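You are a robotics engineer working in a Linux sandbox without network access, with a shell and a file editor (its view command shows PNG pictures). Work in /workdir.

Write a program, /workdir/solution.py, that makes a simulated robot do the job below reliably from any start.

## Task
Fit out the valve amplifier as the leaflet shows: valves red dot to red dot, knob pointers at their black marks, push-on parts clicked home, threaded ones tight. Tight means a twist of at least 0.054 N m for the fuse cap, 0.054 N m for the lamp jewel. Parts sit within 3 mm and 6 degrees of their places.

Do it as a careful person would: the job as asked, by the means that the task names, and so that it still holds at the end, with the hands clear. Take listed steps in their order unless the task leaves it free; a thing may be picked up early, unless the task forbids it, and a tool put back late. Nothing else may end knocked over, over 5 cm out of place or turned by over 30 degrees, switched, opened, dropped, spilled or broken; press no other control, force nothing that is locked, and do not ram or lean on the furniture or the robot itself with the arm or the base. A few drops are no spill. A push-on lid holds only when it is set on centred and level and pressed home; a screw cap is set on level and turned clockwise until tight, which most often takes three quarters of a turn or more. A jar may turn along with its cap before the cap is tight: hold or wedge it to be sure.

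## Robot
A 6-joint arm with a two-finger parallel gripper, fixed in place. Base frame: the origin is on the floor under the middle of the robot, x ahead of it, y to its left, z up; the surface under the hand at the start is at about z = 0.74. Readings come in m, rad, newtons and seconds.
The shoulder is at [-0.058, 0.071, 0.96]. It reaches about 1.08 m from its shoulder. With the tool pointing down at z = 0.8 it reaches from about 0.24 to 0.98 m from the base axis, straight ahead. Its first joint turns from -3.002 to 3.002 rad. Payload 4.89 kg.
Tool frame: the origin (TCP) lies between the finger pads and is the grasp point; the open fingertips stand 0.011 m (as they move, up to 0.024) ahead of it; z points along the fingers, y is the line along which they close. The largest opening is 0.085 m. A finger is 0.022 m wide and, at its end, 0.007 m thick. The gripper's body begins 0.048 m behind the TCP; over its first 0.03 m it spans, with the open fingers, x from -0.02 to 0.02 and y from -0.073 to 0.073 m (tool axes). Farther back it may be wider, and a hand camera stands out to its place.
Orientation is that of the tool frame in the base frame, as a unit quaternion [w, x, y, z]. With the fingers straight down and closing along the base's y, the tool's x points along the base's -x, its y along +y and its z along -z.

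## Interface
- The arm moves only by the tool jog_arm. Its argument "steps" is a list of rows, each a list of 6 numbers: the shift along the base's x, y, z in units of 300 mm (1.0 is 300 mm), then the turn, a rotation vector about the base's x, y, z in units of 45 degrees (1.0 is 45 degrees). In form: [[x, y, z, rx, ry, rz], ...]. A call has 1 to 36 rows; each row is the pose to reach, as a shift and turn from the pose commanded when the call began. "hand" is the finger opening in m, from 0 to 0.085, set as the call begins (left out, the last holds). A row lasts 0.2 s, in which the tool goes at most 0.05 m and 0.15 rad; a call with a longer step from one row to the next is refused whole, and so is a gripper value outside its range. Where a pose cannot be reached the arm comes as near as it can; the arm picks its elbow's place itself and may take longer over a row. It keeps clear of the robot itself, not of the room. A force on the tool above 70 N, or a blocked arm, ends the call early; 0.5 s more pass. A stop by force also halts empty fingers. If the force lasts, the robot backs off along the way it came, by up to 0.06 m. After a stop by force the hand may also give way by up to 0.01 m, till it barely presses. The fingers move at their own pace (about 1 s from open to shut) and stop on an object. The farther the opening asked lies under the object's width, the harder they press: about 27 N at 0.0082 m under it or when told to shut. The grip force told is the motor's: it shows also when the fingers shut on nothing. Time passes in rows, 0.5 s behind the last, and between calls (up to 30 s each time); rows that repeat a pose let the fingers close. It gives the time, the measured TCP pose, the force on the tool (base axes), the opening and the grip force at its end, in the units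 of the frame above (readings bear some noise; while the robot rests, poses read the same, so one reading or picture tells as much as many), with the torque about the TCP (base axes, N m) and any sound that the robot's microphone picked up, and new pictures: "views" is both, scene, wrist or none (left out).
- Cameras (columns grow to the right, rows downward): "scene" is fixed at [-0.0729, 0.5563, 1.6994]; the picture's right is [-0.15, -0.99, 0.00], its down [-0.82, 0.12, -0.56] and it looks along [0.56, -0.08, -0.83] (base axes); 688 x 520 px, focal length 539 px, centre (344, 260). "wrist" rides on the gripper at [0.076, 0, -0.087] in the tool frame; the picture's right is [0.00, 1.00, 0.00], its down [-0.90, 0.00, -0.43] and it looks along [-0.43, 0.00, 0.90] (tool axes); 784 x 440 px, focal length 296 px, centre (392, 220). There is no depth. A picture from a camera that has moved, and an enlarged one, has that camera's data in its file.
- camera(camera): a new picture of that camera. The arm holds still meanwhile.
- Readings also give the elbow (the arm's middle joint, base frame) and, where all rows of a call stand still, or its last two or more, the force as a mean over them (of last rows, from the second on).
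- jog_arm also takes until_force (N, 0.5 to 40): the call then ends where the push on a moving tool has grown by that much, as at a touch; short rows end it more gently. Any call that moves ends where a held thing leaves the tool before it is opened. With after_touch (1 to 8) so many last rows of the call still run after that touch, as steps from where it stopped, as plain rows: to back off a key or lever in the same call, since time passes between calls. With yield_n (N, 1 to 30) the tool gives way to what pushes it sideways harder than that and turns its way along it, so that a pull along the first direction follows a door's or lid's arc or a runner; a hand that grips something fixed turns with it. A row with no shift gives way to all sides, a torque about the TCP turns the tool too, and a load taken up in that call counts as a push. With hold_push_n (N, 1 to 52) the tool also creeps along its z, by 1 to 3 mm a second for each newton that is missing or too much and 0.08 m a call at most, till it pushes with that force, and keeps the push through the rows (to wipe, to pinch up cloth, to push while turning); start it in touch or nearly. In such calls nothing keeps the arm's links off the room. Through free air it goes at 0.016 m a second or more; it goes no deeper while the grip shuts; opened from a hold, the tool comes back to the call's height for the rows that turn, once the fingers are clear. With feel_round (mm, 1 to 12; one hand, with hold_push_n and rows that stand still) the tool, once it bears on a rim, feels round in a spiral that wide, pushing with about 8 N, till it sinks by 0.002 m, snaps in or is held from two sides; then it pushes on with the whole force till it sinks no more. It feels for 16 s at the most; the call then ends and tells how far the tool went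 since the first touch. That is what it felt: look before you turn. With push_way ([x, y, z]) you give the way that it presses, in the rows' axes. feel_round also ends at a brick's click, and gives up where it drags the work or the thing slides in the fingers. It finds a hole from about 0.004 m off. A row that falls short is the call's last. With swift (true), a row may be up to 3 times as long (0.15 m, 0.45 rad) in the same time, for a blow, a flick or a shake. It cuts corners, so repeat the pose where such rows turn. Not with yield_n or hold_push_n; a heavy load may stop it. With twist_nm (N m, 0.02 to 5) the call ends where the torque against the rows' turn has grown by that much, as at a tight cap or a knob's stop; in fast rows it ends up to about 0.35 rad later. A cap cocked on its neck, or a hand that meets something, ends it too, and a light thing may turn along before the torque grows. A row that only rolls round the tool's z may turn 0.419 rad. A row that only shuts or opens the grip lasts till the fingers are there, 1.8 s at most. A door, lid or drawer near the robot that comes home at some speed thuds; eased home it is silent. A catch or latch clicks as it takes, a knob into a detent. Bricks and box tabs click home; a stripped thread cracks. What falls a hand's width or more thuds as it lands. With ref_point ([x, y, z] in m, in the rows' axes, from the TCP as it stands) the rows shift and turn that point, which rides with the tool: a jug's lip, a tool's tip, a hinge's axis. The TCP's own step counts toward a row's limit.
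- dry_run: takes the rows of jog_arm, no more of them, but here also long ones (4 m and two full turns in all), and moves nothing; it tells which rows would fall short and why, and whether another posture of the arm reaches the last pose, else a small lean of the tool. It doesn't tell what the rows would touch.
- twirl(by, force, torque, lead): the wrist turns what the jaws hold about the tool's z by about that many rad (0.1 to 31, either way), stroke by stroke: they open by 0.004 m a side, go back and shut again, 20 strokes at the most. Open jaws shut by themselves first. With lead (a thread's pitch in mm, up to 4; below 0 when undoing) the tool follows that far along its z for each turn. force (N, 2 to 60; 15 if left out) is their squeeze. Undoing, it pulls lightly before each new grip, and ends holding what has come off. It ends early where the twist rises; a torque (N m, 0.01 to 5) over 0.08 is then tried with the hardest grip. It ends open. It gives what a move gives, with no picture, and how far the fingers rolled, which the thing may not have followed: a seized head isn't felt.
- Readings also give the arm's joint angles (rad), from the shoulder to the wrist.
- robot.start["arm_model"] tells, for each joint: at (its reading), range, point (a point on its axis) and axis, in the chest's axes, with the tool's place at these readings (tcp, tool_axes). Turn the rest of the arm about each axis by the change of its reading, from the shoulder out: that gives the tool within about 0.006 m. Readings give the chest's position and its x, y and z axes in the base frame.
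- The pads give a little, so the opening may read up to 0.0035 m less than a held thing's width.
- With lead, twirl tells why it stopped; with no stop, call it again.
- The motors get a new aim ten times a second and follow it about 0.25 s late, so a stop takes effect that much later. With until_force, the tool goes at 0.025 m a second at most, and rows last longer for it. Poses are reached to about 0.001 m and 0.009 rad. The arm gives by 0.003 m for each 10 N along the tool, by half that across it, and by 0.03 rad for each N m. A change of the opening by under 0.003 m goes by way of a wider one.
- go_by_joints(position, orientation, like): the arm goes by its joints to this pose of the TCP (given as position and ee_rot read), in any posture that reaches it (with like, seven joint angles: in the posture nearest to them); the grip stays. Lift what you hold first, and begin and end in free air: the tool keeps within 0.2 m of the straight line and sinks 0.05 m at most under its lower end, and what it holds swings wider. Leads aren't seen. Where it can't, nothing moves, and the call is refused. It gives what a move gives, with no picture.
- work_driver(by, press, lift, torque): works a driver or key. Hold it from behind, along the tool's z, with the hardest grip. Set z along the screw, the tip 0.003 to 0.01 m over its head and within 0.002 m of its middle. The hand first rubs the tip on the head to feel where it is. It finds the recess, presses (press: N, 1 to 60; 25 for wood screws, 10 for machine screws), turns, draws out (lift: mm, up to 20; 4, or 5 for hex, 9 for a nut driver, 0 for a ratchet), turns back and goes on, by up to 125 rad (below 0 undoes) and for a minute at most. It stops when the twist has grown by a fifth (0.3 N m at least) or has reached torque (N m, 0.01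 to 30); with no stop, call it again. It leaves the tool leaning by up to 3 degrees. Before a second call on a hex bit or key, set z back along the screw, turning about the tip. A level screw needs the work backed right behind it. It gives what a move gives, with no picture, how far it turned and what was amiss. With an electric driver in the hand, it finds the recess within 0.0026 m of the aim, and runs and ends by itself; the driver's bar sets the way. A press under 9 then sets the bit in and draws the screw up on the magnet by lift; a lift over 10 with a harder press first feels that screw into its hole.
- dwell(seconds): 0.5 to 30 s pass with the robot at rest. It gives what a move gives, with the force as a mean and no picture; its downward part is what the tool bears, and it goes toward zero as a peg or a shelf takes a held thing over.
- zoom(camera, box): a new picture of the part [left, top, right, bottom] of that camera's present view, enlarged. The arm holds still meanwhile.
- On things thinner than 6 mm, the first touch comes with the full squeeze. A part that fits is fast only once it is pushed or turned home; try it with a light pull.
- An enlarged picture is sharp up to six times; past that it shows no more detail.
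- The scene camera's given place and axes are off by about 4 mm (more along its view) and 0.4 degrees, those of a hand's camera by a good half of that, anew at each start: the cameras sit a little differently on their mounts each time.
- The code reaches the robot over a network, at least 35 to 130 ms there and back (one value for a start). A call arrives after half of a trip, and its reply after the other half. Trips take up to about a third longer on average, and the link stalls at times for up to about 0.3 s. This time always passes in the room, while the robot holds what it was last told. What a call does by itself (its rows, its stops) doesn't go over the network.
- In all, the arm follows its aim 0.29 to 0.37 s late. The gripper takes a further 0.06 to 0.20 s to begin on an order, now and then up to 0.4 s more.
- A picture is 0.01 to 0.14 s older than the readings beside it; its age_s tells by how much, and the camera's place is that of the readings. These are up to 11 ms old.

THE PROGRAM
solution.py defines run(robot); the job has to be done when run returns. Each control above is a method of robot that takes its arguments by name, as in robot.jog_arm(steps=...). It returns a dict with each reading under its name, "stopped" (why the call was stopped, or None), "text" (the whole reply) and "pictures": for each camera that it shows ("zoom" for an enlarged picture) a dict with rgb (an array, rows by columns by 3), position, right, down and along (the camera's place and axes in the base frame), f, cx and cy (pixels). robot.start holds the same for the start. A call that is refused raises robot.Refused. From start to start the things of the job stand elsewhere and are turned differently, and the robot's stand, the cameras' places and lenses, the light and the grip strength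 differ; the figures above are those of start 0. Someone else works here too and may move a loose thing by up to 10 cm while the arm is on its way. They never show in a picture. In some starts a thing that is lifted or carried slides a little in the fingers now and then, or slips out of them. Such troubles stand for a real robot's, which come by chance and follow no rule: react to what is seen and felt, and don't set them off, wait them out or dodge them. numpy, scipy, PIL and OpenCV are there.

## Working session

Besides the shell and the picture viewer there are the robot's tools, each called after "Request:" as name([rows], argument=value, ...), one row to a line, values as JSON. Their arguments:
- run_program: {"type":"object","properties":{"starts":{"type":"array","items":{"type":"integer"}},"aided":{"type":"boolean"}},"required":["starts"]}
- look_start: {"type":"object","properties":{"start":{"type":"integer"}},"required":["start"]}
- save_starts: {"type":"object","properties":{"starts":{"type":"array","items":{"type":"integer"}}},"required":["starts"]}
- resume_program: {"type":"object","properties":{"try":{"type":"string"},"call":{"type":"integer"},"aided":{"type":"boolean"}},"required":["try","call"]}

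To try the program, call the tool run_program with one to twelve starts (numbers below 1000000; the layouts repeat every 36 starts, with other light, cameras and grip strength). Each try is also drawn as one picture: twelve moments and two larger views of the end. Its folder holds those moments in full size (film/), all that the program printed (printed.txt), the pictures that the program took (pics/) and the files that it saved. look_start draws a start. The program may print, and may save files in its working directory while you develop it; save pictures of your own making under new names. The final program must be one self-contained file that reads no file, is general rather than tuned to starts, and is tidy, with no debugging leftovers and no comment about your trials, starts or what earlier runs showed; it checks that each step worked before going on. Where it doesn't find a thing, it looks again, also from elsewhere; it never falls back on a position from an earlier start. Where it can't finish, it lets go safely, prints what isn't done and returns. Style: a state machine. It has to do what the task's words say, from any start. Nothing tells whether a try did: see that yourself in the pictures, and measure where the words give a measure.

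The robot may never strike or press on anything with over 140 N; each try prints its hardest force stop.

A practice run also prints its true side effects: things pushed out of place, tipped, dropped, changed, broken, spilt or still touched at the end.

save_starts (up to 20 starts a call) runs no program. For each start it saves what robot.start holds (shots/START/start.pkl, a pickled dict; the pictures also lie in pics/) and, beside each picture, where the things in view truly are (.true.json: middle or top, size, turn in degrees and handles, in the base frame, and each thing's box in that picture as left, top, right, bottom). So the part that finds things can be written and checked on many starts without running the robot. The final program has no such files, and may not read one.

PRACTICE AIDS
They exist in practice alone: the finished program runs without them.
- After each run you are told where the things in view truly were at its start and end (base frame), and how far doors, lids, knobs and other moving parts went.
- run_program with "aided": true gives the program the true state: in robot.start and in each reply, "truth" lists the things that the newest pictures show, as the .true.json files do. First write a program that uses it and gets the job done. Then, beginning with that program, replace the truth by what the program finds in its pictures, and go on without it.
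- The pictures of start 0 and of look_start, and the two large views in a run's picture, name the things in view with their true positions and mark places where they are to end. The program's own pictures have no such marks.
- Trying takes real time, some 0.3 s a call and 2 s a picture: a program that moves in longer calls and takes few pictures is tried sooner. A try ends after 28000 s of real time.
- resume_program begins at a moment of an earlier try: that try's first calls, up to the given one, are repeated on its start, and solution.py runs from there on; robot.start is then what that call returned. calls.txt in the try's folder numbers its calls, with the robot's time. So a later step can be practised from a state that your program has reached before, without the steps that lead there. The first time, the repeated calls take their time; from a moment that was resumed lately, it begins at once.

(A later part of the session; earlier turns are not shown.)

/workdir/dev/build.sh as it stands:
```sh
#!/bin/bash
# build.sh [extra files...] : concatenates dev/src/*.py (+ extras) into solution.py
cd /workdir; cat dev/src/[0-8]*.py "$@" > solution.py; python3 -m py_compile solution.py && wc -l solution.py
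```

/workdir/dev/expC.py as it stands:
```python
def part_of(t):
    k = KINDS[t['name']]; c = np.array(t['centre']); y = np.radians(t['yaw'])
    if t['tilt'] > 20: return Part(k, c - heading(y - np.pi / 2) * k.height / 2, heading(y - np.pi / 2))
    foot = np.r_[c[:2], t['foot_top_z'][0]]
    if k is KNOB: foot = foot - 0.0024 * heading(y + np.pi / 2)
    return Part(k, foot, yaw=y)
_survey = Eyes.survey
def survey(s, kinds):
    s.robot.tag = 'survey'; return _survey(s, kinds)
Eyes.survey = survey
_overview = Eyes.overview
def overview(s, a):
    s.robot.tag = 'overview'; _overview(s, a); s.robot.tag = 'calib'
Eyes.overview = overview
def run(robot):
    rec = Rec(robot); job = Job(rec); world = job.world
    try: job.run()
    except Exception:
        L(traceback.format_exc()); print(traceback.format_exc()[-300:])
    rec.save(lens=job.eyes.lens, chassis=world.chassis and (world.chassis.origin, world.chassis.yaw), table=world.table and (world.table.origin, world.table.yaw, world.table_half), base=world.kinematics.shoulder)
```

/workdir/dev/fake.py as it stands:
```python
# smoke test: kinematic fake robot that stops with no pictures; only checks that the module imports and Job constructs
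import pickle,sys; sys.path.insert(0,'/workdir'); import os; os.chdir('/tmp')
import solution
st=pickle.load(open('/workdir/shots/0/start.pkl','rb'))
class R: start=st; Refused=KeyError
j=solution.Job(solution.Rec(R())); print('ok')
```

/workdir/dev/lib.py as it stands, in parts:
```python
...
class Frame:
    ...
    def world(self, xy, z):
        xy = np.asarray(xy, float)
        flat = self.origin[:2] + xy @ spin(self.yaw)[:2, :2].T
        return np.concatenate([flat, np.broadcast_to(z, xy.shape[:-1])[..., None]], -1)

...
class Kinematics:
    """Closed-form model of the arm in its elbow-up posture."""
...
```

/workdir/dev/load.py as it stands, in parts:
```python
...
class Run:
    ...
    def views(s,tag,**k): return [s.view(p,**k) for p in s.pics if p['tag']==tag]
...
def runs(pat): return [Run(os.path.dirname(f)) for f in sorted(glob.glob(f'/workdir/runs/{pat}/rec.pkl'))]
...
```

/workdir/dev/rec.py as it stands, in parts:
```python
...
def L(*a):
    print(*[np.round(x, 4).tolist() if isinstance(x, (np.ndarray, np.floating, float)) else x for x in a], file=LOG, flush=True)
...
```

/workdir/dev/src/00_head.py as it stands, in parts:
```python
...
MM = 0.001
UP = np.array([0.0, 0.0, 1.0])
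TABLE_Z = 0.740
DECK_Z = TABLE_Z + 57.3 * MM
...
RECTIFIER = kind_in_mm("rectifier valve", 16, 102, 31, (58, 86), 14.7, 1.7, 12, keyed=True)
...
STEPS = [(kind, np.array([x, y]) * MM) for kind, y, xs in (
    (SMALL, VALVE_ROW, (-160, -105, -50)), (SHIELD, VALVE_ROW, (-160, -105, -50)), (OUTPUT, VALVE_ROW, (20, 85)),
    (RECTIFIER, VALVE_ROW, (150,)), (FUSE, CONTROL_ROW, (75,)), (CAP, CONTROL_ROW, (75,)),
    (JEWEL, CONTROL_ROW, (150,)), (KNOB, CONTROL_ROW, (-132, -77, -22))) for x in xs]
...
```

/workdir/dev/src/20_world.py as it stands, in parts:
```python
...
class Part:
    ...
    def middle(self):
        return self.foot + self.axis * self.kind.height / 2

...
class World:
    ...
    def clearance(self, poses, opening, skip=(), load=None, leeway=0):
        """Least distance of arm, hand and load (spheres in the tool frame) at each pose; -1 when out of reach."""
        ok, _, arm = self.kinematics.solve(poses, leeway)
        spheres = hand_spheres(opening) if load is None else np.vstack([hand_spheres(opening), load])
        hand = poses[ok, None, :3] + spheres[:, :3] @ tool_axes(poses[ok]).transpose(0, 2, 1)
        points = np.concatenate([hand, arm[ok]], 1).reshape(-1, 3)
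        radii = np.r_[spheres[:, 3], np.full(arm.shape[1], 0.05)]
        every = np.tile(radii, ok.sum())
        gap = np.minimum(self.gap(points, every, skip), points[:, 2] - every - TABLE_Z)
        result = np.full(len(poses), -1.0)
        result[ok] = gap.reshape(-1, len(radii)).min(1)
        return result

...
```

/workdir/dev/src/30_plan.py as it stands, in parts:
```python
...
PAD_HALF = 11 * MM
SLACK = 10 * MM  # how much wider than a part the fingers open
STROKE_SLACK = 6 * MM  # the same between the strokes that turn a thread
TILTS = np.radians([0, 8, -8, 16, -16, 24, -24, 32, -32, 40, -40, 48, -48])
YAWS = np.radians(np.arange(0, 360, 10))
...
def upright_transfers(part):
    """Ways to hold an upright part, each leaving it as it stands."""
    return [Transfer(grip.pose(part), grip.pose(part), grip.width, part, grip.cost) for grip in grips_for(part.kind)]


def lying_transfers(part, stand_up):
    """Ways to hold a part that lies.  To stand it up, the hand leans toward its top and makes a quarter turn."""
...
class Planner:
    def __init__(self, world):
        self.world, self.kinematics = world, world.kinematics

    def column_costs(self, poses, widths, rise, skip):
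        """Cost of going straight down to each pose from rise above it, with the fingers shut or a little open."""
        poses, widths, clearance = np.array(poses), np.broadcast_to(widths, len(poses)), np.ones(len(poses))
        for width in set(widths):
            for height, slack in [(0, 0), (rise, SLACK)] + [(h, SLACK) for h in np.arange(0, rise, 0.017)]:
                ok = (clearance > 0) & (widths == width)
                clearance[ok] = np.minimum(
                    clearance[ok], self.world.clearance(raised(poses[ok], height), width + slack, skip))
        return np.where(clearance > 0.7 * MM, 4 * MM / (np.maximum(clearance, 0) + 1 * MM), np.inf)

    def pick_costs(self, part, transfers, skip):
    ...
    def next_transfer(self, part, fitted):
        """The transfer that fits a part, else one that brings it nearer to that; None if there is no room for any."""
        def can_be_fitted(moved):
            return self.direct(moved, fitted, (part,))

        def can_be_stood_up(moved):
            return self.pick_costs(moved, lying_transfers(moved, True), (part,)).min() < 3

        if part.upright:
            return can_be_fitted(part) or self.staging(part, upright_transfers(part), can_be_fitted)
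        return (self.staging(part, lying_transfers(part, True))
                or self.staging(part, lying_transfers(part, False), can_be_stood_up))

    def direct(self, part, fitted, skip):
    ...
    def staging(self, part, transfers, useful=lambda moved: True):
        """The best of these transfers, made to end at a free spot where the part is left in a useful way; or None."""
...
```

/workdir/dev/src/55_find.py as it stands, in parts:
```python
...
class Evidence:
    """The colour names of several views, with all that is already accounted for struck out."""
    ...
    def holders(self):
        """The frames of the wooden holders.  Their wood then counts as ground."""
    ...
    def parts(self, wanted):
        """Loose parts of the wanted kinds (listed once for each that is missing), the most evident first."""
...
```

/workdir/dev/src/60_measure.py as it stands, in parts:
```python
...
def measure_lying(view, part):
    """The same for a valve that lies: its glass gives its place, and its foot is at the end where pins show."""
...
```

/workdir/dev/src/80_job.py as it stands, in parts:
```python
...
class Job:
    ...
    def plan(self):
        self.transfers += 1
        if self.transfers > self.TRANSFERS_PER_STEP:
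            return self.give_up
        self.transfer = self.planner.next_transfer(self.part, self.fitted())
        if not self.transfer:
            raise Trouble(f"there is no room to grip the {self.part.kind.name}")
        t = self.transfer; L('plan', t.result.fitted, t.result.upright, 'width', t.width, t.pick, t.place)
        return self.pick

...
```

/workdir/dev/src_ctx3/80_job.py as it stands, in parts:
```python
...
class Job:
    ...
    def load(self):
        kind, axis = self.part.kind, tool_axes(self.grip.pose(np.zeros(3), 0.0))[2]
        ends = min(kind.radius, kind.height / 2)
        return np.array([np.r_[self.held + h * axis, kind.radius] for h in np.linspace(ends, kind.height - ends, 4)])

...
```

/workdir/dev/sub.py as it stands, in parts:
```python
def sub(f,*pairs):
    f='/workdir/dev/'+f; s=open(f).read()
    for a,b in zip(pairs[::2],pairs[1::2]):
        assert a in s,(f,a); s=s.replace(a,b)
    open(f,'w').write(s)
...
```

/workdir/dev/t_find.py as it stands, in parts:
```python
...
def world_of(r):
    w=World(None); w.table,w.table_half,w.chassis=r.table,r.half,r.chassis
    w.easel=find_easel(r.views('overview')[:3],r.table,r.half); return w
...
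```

Request:
run_program(starts=[176,151,177,157], aided=true)

```text
start 176: the program ran to its end; ended at 1181 s after 534 calls; force stops 0; side effects: none; picture: runs/016_start176/film.png
truly, at the start (base frame, m): amplifier chassis middle [0.72, 0.023, 0.805], turned -75.0 degrees; small valve middle [0.576, 0.28, 0.766], turned -25.0 degrees; valve shield middle [0.537, 0.143, 0.769], turned 120.0 degrees; small valve middle [0.706, 0.331, 0.779], turned -106.0 degrees; valve shield middle [0.678, 0.478, 0.769], turned 93.0 degrees; small valve middle [0.752, 0.351, 0.779], turned -6.0 degrees; valve shield middle [0.605, 0.507, 0.769], turned -54.0 degrees; output valve middle [0.723, -0.24, 0.788], turned -119.0 degrees; output valve middle [0.76, -0.324, 0.782], turned -60.0 degrees; rectifier valve middle [0.628, -0.322, 0.756], turned 22.0 degrees; pointer knob middle [0.685, -0.469, 0.748], turned 95.0 degrees; pointer knob middle [0.77, -0.401, 0.748], turned -119.0 degrees; pointer knob middle [0.931, -0.344, 0.748], turned -15.0 degrees; fuse cap middle [0.54, -0.206, 0.751], turned 15.0 degrees; lamp jewel middle [0.527, 0.007, 0.749], turned -19.0 degrees
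truly, at the end (base frame, m): amplifier chassis middle [0.72, 0.023, 0.805], turned -75.0 degrees; small valve middle [0.671, 0.176, 0.826], turned -75.0 degrees; valve shield middle [0.671, 0.176, 0.831], turned 44.0 degrees; small valve middle [0.685, 0.122, 0.826], turned -75.0 degrees; valve shield middle [0.685, 0.122, 0.831], turned 138.0 degrees; small valve middle [0.699, 0.069, 0.826], turned -75.0 degrees; valve shield middle [0.699, 0.069, 0.831], turned -139.0 degrees; output valve middle [0.717, 0.002, 0.841], turned -76.0 degrees; output valve middle [0.734, -0.061, 0.841], turned -75.0 degrees; rectifier valve middle [0.75, -0.124, 0.85], turned -74.0 degrees; pointer knob middle [0.65, 0.027, 0.809], turned -75.0 degrees; pointer knob middle [0.622, 0.134, 0.809], turned -75.0 degrees; pointer knob middle [0.636, 0.08, 0.809], turned -75.0 degrees; fuse cap middle [0.673, -0.067, 0.823], turned 10.0 degrees; lamp jewel middle [0.693, -0.139, 0.812], turned -47.0 degrees; leaflet middle [0.984, 0.316, 0.873], turned -90.0 degrees

start 151: the program ran to its end; ended at 1176 s after 498 calls; force stops 0; side effects: none; picture: runs/016_start151/film.png
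truly, at the start (base frame, m): amplifier chassis middle [0.844, -0.048, 0.805], turned 169.0 degrees; small valve middle [0.677, 0.206, 0.766], turned 164.0 degrees; valve shield middle [0.653, 0.403, 0.769], turned -13.0 degrees; small valve middle [0.703, 0.356, 0.766], turned 48.0 degrees; valve shield middle [0.544, 0.296, 0.769], turned 131.0 degrees; small valve middle [0.741, 0.227, 0.75], turned -11.0 degrees; valve shield middle [0.773, 0.396, 0.769], turned 27.0 degrees; output valve middle [0.726, -0.25, 0.788], turned -123.0 degrees; output valve middle [0.79, -0.302, 0.782], turned -162.0 degrees; rectifier valve middle [0.557, -0.286, 0.756], turned -100.0 degrees; pointer knob middle [0.685, -0.337, 0.748], turned -99.0 degrees; pointer knob middle [0.769, -0.363, 0.748], turned 178.0 degrees; pointer knob middle [0.689, -0.417, 0.748], turned -132.0 degrees; fuse cap middle [0.542, -0.197, 0.751], turned -179.0 degrees; lamp jewel middle [0.549, -0.38, 0.749], turned -107.0 degrees; valve holder middle [0.726, -0.25, 0.753], turned -93.0 degrees
truly, at the end (base frame, m): amplifier chassis middle [0.844, -0.048, 0.805], turned 169.0 degrees; small valve middle [1.003, -0.07, 0.826], turned 168.0 degrees; valve shield middle [0.895, -0.049, 0.831], turned 145.0 degrees; small valve middle [0.949, -0.06, 0.826], turned 171.0 degrees; valve shield middle [0.949, -0.06, 0.831], turned 0.0 degrees; small valve middle [0.895, -0.049, 0.826], turned 168.0 degrees; valve shield middle [1.003, -0.07, 0.831], turned 56.0 degrees; output valve middle [0.826, -0.036, 0.841], turned 169.0 degrees; output valve middle [0.763, -0.023, 0.841], turned 169.0 degrees; rectifier valve middle [0.699, -0.011, 0.85], turned 169.0 degrees; pointer knob middle [0.933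, 0.002, 0.809], turned 169.0 degrees; pointer knob middle [0.987, -0.008, 0.809], turned 169.0 degrees; pointer knob middle [0.879, 0.013, 0.809], turned 169.0 degrees; fuse cap middle [0.784, 0.034, 0.823], turned 80.0 degrees; lamp jewel middle [0.71, 0.048, 0.812], turned 3.0 degrees; valve holder middle [0.726, -0.25, 0.753], turned -93.0 degrees

start 177: the program ran to its end; ended at 1287 s after 612 calls; force stops 0; side effects: none; picture: runs/016_start177/film.png
truly, at the start (base frame, m): amplifier chassis middle [0.727, 0.524, 0.805], turned 40.0 degrees; small valve middle [0.373, 0.64, 0.779], turned -21.0 degrees; valve shield middle [0.543, 0.591, 0.769], turned -136.0 degrees; small valve middle [0.373, 0.743, 0.766], turned 4.0 degrees; valve shield middle [0.549, 0.701, 0.769], turned -135.0 degrees; small valve middle [0.488, 0.858, 0.766], turned -13.0 degrees; valve shield middle [0.3, 0.609, 0.769], turned 112.0 degrees; output valve middle [0.883, 0.345, 0.788], turned -63.0 degrees; output valve middle [0.841, 0.422, 0.782], turned -106.0 degrees; rectifier valve middle [0.849, 0.293, 0.797], turned -18.0 degrees; pointer knob middle [0.916, 0.248, 0.748], turned -124.0 degrees; pointer knob middle [1.032, 0.379, 0.748], turned -170.0 degrees; fuse cap middle [0.895, 0.473, 0.751], turned -24.0 degrees; lamp jewel middle [0.579, 0.329, 0.749], turned -147.0 degrees; valve holder middle [0.424, 0.689, 0.753], turned -46.0 degrees
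truly, at the end (base frame, m): amplifier chassis middle [0.727, 0.524, 0.805], turned 40.0 degrees; small valve middle [0.609, 0.416, 0.826], turned 40.0 degrees; valve shield middle [0.609, 0.416, 0.831], turned 54.0 degrees; small valve middle [0.651, 0.451, 0.826], turned 41.0 degrees; valve shield middle [0.651, 0.451, 0.831], turned -155.0 degrees; small valve middle [0.694, 0.486, 0.826], turned 41.0 degrees; valve shield middle [0.694, 0.486, 0.831], turned -168.0 degrees; output valve middle [0.798, 0.572, 0.841], turned 40.0 degrees; output valve middle [0.748, 0.53, 0.841], turned 40.0 degrees; rectifier valve middle [0.848, 0.613, 0.85], turned 40.0 degrees; pointer knob middle [0.668, 0.389, 0.809], turned 39.0 degrees; pointer knob middle [0.71, 0.424, 0.809], turned 39.0 degrees; pointer knob middle [0.752, 0.459, 0.809], turned 39.0 degrees; fuse cap middle [0.828, 0.519, 0.823], turned -25.0 degrees; lamp jewel middle [0.886, 0.567, 0.812], turned -68.0 degrees; valve holder middle [0.424, 0.689, 0.753], turned -46.0 degrees

start 157: the program ran to its end; ended at 1454 s after 616 calls; force stops 0; side effects: none; picture: runs/016_start157/film.png
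truly, at the start (base frame, m): amplifier chassis middle [0.251, 0.75, 0.805], turned -103.0 degrees; small valve middle [-0.049, 0.539, 0.766], turned -92.0 degrees; valve shield middle [0.049, 0.53, 0.769], turned 93.0 degrees; small valve middle [-0.15, 0.574, 0.766], turned 172.0 degrees; valve shield middle [0.033, 0.582, 0.769], turned 164.0 degrees; small valve middle [-0.017, 0.717, 0.766], turned -161.0 degrees; valve shield middle [0.029, 0.663, 0.769], turned 28.0 degrees; output valve middle [0.449, 0.665, 0.788], turned -30.0 degrees; output valve middle [0.449, 0.727, 0.788], turned 45.0 degrees; rectifier valve middle [0.451, 0.533, 0.756], turned -102.0 degrees; pointer knob middle [0.541, 0.564, 0.748], turned 175.0 degrees; pointer knob middle [0.611, 0.809, 0.748], turned 132.0 degrees; pointer knob middle [0.456, 0.871, 0.748], turned 58.0 degrees; fuse cap middle [0.542, 0.621, 0.751], turned -169.0 degrees; lamp jewel middle [0.521, 0.475, 0.749], turned -3.0 degrees; valve holder middle [0.449, 0.665, 0.753], turned 0.0 degrees
truly, at the end (base frame, m): amplifier chassis middle [0.251, 0.75, 0.805], turned -103.0 degrees; valve shield middle [0.255, 0.8, 0.831], turned 30.0 degrees; valve shield middle [0.268, 0.854, 0.831], turned -15.0 degrees; valve shield middle [0.281, 0.907, 0.831], turned -15.0 degrees; output valve middle [0.223, 0.669, 0.841], turned -103.0 degrees; output valve middle [0.239, 0.732, 0.841], turned -104.0 degrees; rectifier valve middle [0.451, 0.533, 0.756], turned -102.0 degrees; pointer knob middle [0.541, 0.564, 0.748], turned 175.0 degrees; pointer knob middle [0.611, 0.809, 0.748], turned 132.0 degrees; pointer knob middle [0.456, 0.871, 0.748], turned 58.0 degrees; fuse cap middle [0.542, 0.621, 0.751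], turned -169.0 degrees; lamp jewel middle [0.521, 0.475, 0.749], turned -3.0 degrees; valve holder middle [0.449, 0.665, 0.753], turned 0.0 degrees
Trouble: the valve shield could not be carried
Trouble: there is no room to grip the rectifier valve
Trouble: there is no room to grip the rectifier valve
Trouble: there is no room to grip the rectifier valve
Trouble: there is no room to grip the rectifier valve
Trouble: there is no room to grip the rectifier valve
Not done: rectifier valve
Not done: glass fuse
Not done: fuse cap
Not done: lamp jewel
Not done: pointer knob
Not done: pointer knob
Not done: pointer knob
```

```bash
cd /workdir
grep -v -E "^(STATE|  steer|   quality|   found|   hover|  stroke|   call.*(changed by as much|sank and))" runs/016_start157/log.txt | cut -c1-200 | head -130
```

```text
calibration 31 0.0635 [0.5686, -1.1035, -0.8132, -0.7286, 1.912, -0.6567, -2.264]
   chassis [[-0.1855, -0.0521], [-0.1835, -0.0788], [-0.1667, -0.0767], [-0.1326, -0.0579]]
survey 22 2 15 15
plan True True width 0.021 [-0.0197, 0.7175, 0.79, -0.002, 0.1396] [0.2787, 0.9063, 0.85, 0.986, 0.1396]
gripped [0.2869, 0.0959, 0.1518] 0.0208 [0.0, -0.05, 0.1]
  lowered [-0.1496, 0.068, 13.5981] 
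  felt True [0.3213, -1.0888, -0.0772] [0.94, -1.51, 5.65] heard: snap
verify small valve [-0.4, 0.1, 0.0] -4.0578
   chassis [[-0.0798, -0.0703], [-0.0575, -0.0349], [-0.0478, 0.021], [-0.0095, 0.1119]]
plan True True width 0.021 [0.2792, 0.906, 0.85, 1.4388, 0.1396] [0.2798, 0.9059, 0.85, 1.5096, 0.1396]
gripped [0.5835, 0.3766, 0.2518] 0.0208 [1.81, -0.12, 0.52]
   call 99 t 215.8 pick heard: pop
  lowered [0.7351, 1.1358, 13.8994] 
  felt True [0.2419, 0.3608, 0.0919] [-0.74, -1.9, 5.91] heard: snap
verify small valve [0.0, 0.8, 0.0] -0.5464
   chassis [[-0.0982, -0.0447], [-0.0836, -0.076], [-0.0584, -0.0635], [-0.0472, -0.0628]]
plan True True width 0.021 [-0.0492, 0.5395, 0.7887, -0.5369, 0.0] [0.267, 0.8545, 0.8487, -0.7593, 0.0]
gripped [0.3001, -0.5, -0.1484] 0.0206 [0.06, -0.03, 0.29]
  lowered [0.3102, 0.0381, 6.2992] 
  felt True [0.3047, 0.1309, 0.4595] [-0.03, -0.05, 7.39] heard: snap
verify small valve [0.1, -2.0, 0.0] 1.6663
   chassis [[-0.1393, 0.2143], [-0.1425, 0.1803], [-0.1626, 0.1973], [-0.1227, 0.2326]]
plan True True width 0.021 [0.2671, 0.8525, 0.8487, -0.9048, 0.0] [0.267, 0.8545, 0.8487, -0.9339, 0.0]
gripped [0.5545, -0.0132, 0.4516] 0.0213 [0.35, 0.98, 0.57]
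   call 138 t 307.6 pick heard: pop
  lowered [0.34, -0.4108, 13.5017] 
  felt True [0.6199, -1.0904, -0.0955] [-0.1, -2.61, 5.33] heard: snap
verify small valve [0.0, -0.7, 0.0] -0.6883
   chassis [[-0.0849, 0.2012], [-0.0782, 0.1658], [-0.0589, 0.1564], [-0.0306, 0.1506], [-0.0065, 0.21]]
plan True True width 0.021 [-0.1499, 0.5743, 0.7887, 3.5243, 0.0] [0.2542, 0.801, 0.8487, -1.2829, 0.0]
gripped [-0.2999, 0.1, -0.4484] 0.0207 [0.23, -0.02, 0.3]
  lowered [0.5231, -0.2433, 13.2019] 
  felt True [0.8413, -0.341, 0.0069] [0.4, -1.12, 6.3] heard: snap
verify small valve [-0.3, -0.2, 0.0] 0.3178
   chassis [[-0.1276, -0.0035], [-0.1263, -0.0001], [-0.0938, 0.0521], [-0.0556, 0.105]]
plan True True width 0.029 [0.0278, 0.6599, 0.7934, 1.2217, 0.2793] [0.2765, 0.9063, 0.8554, 0.4624, 0.2793]
gripped [0.3105, -0.7998, -0.361] 0.0286 [-0.09, 0.01, -0.23]
  lowered [0.672, 0.054, 19.5216] 
  felt True [0.9185, -0.2809, 0.1074] [1.93, -2.13, 2.75] heard: snap
   chassis [[-0.144, -0.0002], [-0.1403, -0.0132], [-0.127, 0.0373], [-0.0687, 0.1997]]
plan True True width 0.029 [0.0327, 0.5822, 0.7912, 1.9199, 0.0] [0.267, 0.8545, 0.8532, 0.2879, 0.0]
gripped [0.1001, -0.1, -0.3289] 0.0291 [-0.13, -0.07, 0.03]
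   call 195 t 438.6 carry heard: thud | stopped in row 13: the held thing left the tool; the commanded pose is now the measured one
TROUBLE the valve shield could not be carried
   chassis [[-0.0346, -0.1534], [-0.0421, -0.1833], [-0.029, -0.153], [0.017, -0.03]]
survey 23 2 11 11
plan True True width 0.029 [0.0859, 0.6454, 0.7912, 2.9671, 0.0] [0.267, 0.8545, 0.8532, 0.2879, 0.0]
gripped [0.7001, -0.4, 0.2711] 0.0287 [0.06, 0.0, -0.1]
  lowered [-0.2198, 0.4731, 20.0013] 
  felt True [1.4303, -0.3543, -0.3004] [-0.94, -0.04, 6.15] heard: snap
   chassis [[-0.0194, -0.1395], [-0.018, -0.1764], [-0.012, -0.1743], [0.0371, -0.0722], [0.1006, 0.1232]]
plan True True width 0.029 [0.0482, 0.5309, 0.7912, 0.0, 0.0] [0.2542, 0.801, 0.8532, -1.1084, 0.0]
gripped [0.5001, 0.6, -0.0289] 0.0287 [0.05, -0.04, 0.11]
  lowered [0.2636, -0.3424, 3.9021] 
  felt True [0.5058, -0.0087, -0.1978] [1.7, 1.27, 5.01] heard: snap
   chassis [[-0.1132, -0.0569], [-0.1093, -0.0657], [-0.0997, -0.03]]
plan True True width 0.0284 [0.4485, 0.7275, 0.8133, 2.0057, 0.0] [0.2379, 0.733, 0.8663, -0.5848, 0.0]
gripped [0.2001, 0.1, 0.2221] 0.0286 [0.07, -0.08, 0.39]
  lowered [0.6014, -0.7225, 11.8051] 
  felt True [1.3609, -0.8096, 0.4001] [1.99, -3.81, 3.63] heard: snap
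verify output valve [0.1, -0.2, 0.0] 0.642
   chassis [[0.1689, 0.0769], [0.1635, -0.0417], [0.1528, -0.0657], [0.1774, -0.0624]]
plan True True width 0.0284 [0.4482, 0.6654, 0.8133, 0.1712, 0.0] [0.2227, 0.6698, 0.8663, -1.1084, 0.0]
gripped [0.1001, 0.6, 0.4221] 0.0281 [0.07, -0.05, 0.34]
  lowered [0.2814, -0.1294, 1.2014] 
  felt True [0.6388, -0.17, 0.1019] [0.77, 1.17, 5.73] heard: snap
verify output valve [0.0, 0.0, 0.0] 1.184
   chassis [[-0.1308, -0.1621], [-0.1097, -0.1776], [-0.0738, -0.1777]]
TROUBLE there is no room to grip the rectifier valve
   chassis [[-0.0438, -0.0881], [-0.0079, -0.1017], [0.0242, -0.0923]]
survey 24 2 7 7
TROUBLE there is no room to grip the rectifier valve
   chassis [[0.0063, -0.0342], [-0.0019, -0.1104], [0.003, -0.1352], [0.0361, -0.0883]]
survey 23 2 7 7
TROUBLE there is no room to grip the rectifier valve
   chassis [[0.0675, 0.0514], [0.0878, -0.0275], [0.1006, -0.0252], [0.1231, -0.0017]]
survey 22 2 6 7
survey 46 2 7 7
TROUBLE there is no room to grip the rectifier valve
   chassis [[0.0565, -0.059], [0.0611, -0.0752], [0.0946, -0.0267]]
survey 24 2 7 7
TROUBLE there is no room to grip the rectifier valve
```

View /workdir/runs/016_start177/film.png

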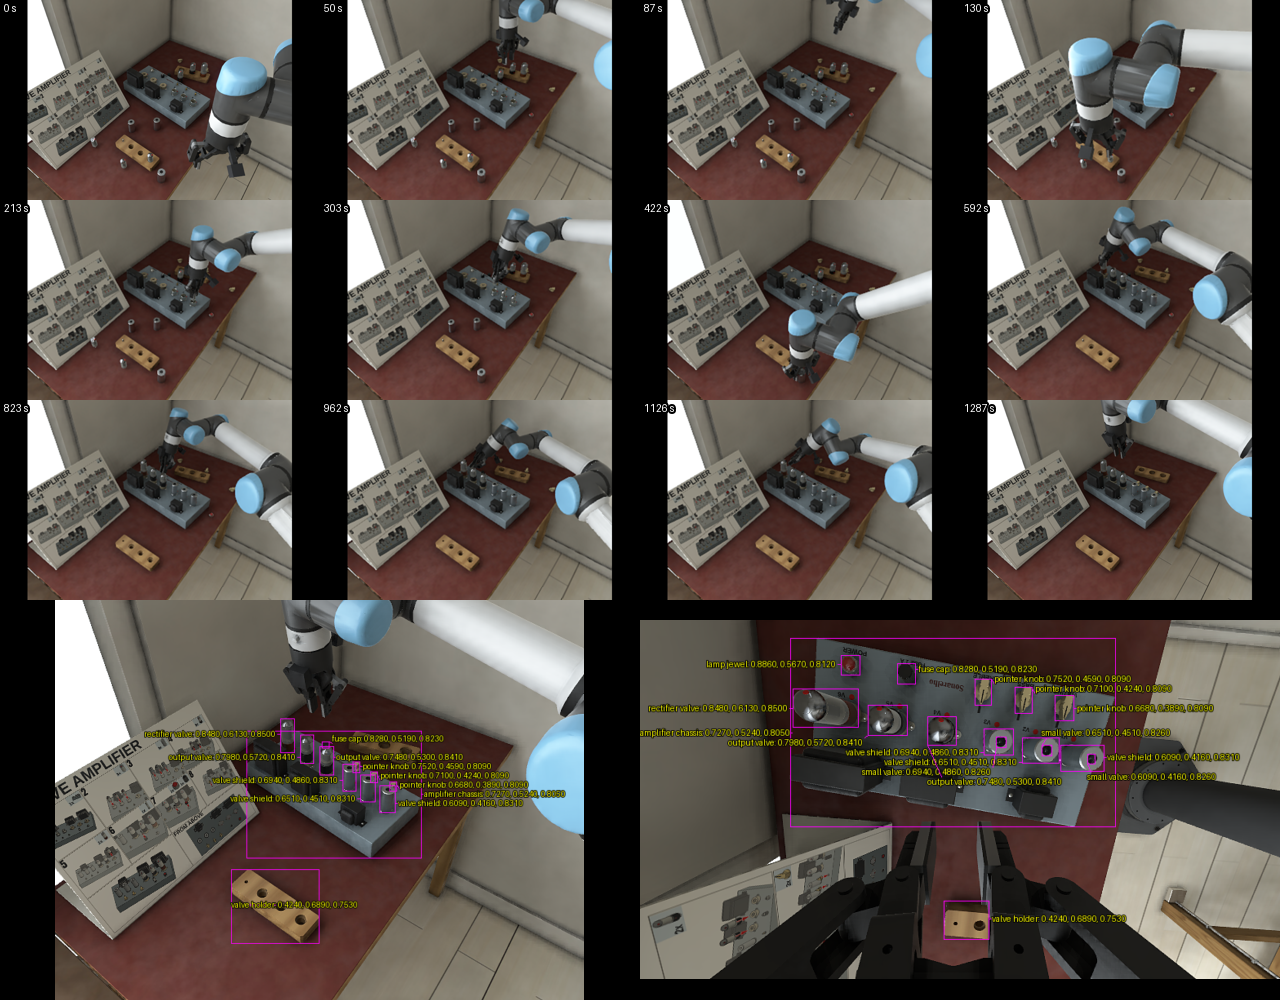

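```bash
cd /workdir; cat > dev/ana2.py <<'EOF'
import glob,re,sys,numpy as np
# compact per-part summary of the logs of the new Job
for f in sorted(glob.glob(f'runs/{sys.argv[1]}/log.txt')):
    out='== '+f.split('/')[1]; name=None
    for l in open(f):
        w=l.split()
        def vec(): return eval(re.search(r'\[.*?\]',l)[0])
        if l.startswith('calibration'): out+=f' cal {w[1]} {w[2]}'
        elif l.startswith('survey'): out+=f' SURVEY({w[1]}v {w[3]}/{w[4]})'
        elif l.startswith('STATE pick'): out+=' | '+''.join(x[:3] for x in w[2:4])
        elif l.startswith('plan'):
            v=re.findall(r'\[.*?\]',l); t=np.degrees(eval(v[1])[4]); pre=('' if w[1]=='True' else '~stage' if w[2]=='True' else '~flat')+(f'~{t:.0f}' if abs(t)>1 else ''); out+=' '+pre if pre else ''
        elif l.startswith('  lowered'): out+=f' L{vec()[2]:.0f}'+('*' if 'snap' in l else '')
        elif l.startswith('  felt'): v=vec(); out+=f" F{'' if w[1]=='True' else '!NO'}{v[2]:.0f}"+(f'({np.hypot(*v[:2]):.1f})' if np.hypot(*v[:2])>1.6 else '')+('*' if 'snap' in l else '')
        elif l.startswith('  stroke') and 'True' in l: out+=f' T{float(w[1]):.1f}'
        elif l.startswith('  twists'): out+=f':{np.mean(sorted(vec())[2:]):.2f}'
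        elif l.startswith('verify'):
            v=vec(); y=float(w[-1]); out+=f' V({np.hypot(*v[:2]):.1f},{y:.0f})' if np.hypot(*v[:2])>1 or abs(y)>2 else ''
        elif l.startswith('TROUBLE') or 'chassis moved' in l or 'Error' in l: out+=' !!'+l.strip()[:70]
        elif 'heard' in l and 'call' in l and re.search('thud|crack|crash|break|shatter',l): out+=' !!'+l.split('heard')[1][:30].strip()
        elif l.startswith('STATE finish'): out+=f' DONE t={w[-3]}'
    print(out)
EOF
python3 dev/ana2.py '016*'; grep -h "hover" runs/016*/log.txt | python3 -c "
import sys,re
print(sorted(round(eval(a)[0]/max(1,eval(b)[0]),2) for a,b in (re.findall(r'\[.*?\]',l) for l in sys.stdin)))"; grep -h "found" runs/016*/log.txt | awk '{r=$(NF-1)/$NF; k=$2$3; if(!(k in m)||r<m[k])m[k]=r; if(!(k in t)||$(NF-1)<t[k])t[k]=$(NF-1)} END{for(k in m)print k,m[k],t[k]}'
```

```text
== 016_start151 cal 30 0.1371 SURVEY(21v 15/15) ~16 | smaval L13 F-0* ~8 | smaval L6 F0* V(1.2,3) ~stage~45 | smaval | smaval L13 F0* ~16 | valshi L20 F-0* | valshi L20 F-0* | valshi L20 F0* | outval L1 F0* | outval L1 F-0* !!chassis moved [0.8446, -0.0463, 0.7973] 2.948 ~stage~-45 | recval | recval L1 F-0* | glafus L-0 | fuscap L0 F0 T18.7:0.19 | lamjew L1 F1 T18.8:0.30 ~stage | poikno ~-32 | poikno L0* | poikno L0* ~8 | poikno L1 F0* DONE t=1172.2
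== 016_start157 cal 31 0.0635 SURVEY(22v 15/15) ~8 | smaval L14 F-0* V(0.4,-4) ~8 | smaval L14 F0* | smaval L6 F0* V(2.0,2) | smaval L14 F-0* | smaval L13 F0* ~16 | valshi L20 F0* | valshi !!: thud | stopped in row 13: th !!TROUBLE the valve shield could not be carried SURVEY(23v 11/11) | valshi L20 F-0* | valshi L4 F-0* | outval L12 F0* | outval L1 F0* !!TROUBLE there is no room to grip the rectifier valve SURVEY(24v 7/7) !!TROUBLE there is no room to grip the rectifier valve SURVEY(23v 7/7) !!TROUBLE there is no room to grip the rectifier valve SURVEY(22v 6/7) SURVEY(46v 7/7) !!TROUBLE there is no room to grip the rectifier valve SURVEY(24v 7/7) !!TROUBLE there is no room to grip the rectifier valve
== 016_start176 cal 28 0.0913 SURVEY(24v 15/15) | smaval L8 F0* | smaval L6 F0* | smaval L14 F-0* | valshi L20 F-0* | valshi L0* ~8 | valshi L20 F0* | outval L1 F0* | outval L1 F0* ~flat | recval ~stage~-62 | recval | recval L1 F0* | glafus L0 | fuscap L5 F0 T18.7:0.23 | lamjew L3 F1 T19.1:0.27 ~8 | poikno L7 F0* ~stage~-8 | poikno | poikno L9 F-0* !!chassis moved [0.719, 0.0231, 0.7973] -1.3108 ~stage~16 | poikno ~8 | poikno L9 F0* DONE t=1177.4
== 016_start177 cal 28 0.1072 SURVEY(23v 15/15) | smaval L6 F0* | smaval L6 F0* V(1.4,1) ~16 | smaval L6 F-0* | valshi L7 F0* | valshi L20 F-0* | valshi L0* | outval L1 F-0* ~16 | outval L8 F-0* ~24 | recval L1 F0* ~8 | glafus L12 F0 L0 ~16 | fuscap L0 F-0 T18.8:0.16 ~40 | lamjew L1 F1 T18.7:0.18 | poikno L9 F0* | poikno L9 F0* ~stage~40 | poikno | poikno L9 F-0* DONE t=1283.6
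[-0.03, 0.0, 0.26, 0.36, 0.41, 0.49, 0.5, 0.56, 0.63, 0.67, 0.67, 0.69, 0.7, 0.72, 0.72, 0.73, 0.73, 0.74, 0.75, 0.79, 0.79, 0.79, 0.79, 0.79, 0.79, 0.79, 0.8, 0.8, 0.82, 0.83, 0.85, 0.88, 0.88, 0.89, 0.89, 0.91, 0.91, 0.93, 0.94, 0.94, 0.95, 0.95, 0.95, 0.96, 0.97, 0.98, 0.98, 0.98, 0.99, 0.99, 1.0, 1.0, 1.0, 1.0, 1.0, 1.0, 1.0, 1.0, 1.01, 1.06, 1.16, 1.28, 1.97, 2.35]
glassfuse 0.502672 54.1146
fusecap 0.835062 546.1359
outputvalve 0.899757 1494.8148
rectifiervalve 0.989256 3995.1618
smallvalve 0.776621 964.2663
lampjewel 2.17421 371.2885
valveshield 0.842252 1083.7151
pointerknob 0.986373 1170.6311
```

```bash
cd /workdir/dev; python3 - <<'EOF'
from sub import *
sub('src/30_plan.py','''SLACK = 10 * MM  # how much wider than a part the fingers open
STROKE_SLACK = 6 * MM  # the same between the strokes that turn a thread
''','''ROOMS = np.array([(10, 0.7), (5, 0.7), (4, -1.5)]) * MM  # how much wider than a part the fingers open; least clearance
STROKE_SLACK = 6 * MM  # how much wider they open between the strokes that turn a thread
''','''        self.world, self.kinematics = world, world.kinematics

''','''        self.world, self.kinematics = world, world.kinematics
        self.slack, self.margin = ROOMS[0]

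''','''            for height, slack in [(0, 0), (rise, SLACK)] + [(h, SLACK) for h in np.arange(0, rise, 0.017)]:
                ok = (clearance > 0) & (widths == width)
''','''            for height, slack in [(0, 0), (rise, self.slack)] + [(h, self.slack) for h in np.arange(0, rise, 0.017)]:
                ok = (clearance > self.margin) & (widths == width)
''','''        return np.where(clearance > 0.7 * MM, 4 * MM / (np.maximum(clearance, 0) + 1 * MM), np.inf)
''','''        return np.where(clearance > self.margin, 4 * MM / (np.maximum(clearance - self.margin, 0) + 1.7 * MM), np.inf)
''','''        if part.upright:
            return can_be_fitted(part) or self.staging(part, upright_transfers(part), can_be_fitted)
        return (self.staging(part, lying_transfers(part, True))
                or self.staging(part, lying_transfers(part, False), can_be_stood_up))
''','''        for self.slack, self.margin in ROOMS:
            if part.upright:
                transfer = can_be_fitted(part) or self.staging(part, upright_transfers(part), can_be_fitted)
            else:
                transfer = (self.staging(part, lying_transfers(part, True))
                            or self.staging(part, lying_transfers(part, False), can_be_stood_up))
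            if transfer:
                return transfer
        return None
''')
sub('src/80_job.py','+ SLACK','+ self.planner.slack',"'width', t.width,","'slack', self.planner.slack,")
sub('src/20_world.py','''        gap = np.minimum(self.gap(points, every, skip), points[:, 2] - every - TABLE_Z)
''','''        over_table = points[:, 2] - every - TABLE_Z
        gap = np.minimum(self.gap(points, every, skip), np.where(over_table > 0.7 * MM, over_table, -0.1))
''')
sub('plan_test.py','SLACK','P.slack')
EOF
cat > t_157.py <<'EOF'
from t_find import *
r=runs('016_start157')[0]; w=world_of(r)
import pickle; w.kinematics=Kinematics(pickle.load(open('/workdir/shots/13/start.pkl','rb')))
V=r.views('survey'); ns=[v.rec['n'] for v in V]; groups=np.split(np.arange(len(V)),np.flatnonzero(np.diff(ns)>6)+1)
V=[V[i] for i in groups[2]]
ev=Evidence(V,w); w.holders=ev.holders(); w.parts=ev.parts([k for k,_ in STEPS[8:]])
print([(h.origin.round(4),np.degrees(h.yaw).round(1)) for h in w.holders]); print([(p.kind.name,p.middle.round(3),p.axis.round(2)) for p in w.parts])
p=[p for p in w.parts if p.kind is RECTIFIER][0]
p.foot=measure_lying(r.views('measure')[-1],p).foot; print(p.middle)
P=Planner(w); t=P.next_transfer(p,Part(RECTIFIER,w.chassis.world(STEPS[8][1],DECK_Z),UP,w.chassis.yaw,True)); print(t and (t.pick,t.result.upright),P.slack,P.margin)
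EOF
python3 t_157.py
```

```text
[(array([0.4475, 0.6655, 0.74  ]), np.float64(89.6)), (array([-0.1225,  0.6275,  0.74  ]), np.float64(109.1))]
[('rectifier valve', array([0.452, 0.534, 0.756]), array([-0.98,  0.19,  0.  ])), ('pointer knob', array([0.458, 0.869, 0.747]), array([0., 0., 1.])), ('pointer knob', array([0.541, 0.567, 0.747]), array([0., 0., 1.])), ('pointer knob', array([0.612, 0.81 , 0.747]), array([0., 0., 1.])), ('fuse cap', array([0.541, 0.621, 0.751]), array([0., 0., 1.])), ('lamp jewel', array([0.52 , 0.476, 0.748]), array([0., 0., 1.])), ('glass fuse', array([-0.147,  0.699,  0.76 ]), array([0., 0., 1.]))]
[0.45033781 0.53379017 0.756     ]
(array([0.44570949, 0.53469084, 0.76842569, 2.9493951 , 0.34906585]), np.False_) 0.005 0.0007
```

```bash
cd /workdir; dev/build.sh dev/rec.py dev/expC.py; python3 dev/fake.py
```

```text
1738 solution.py
ok
```

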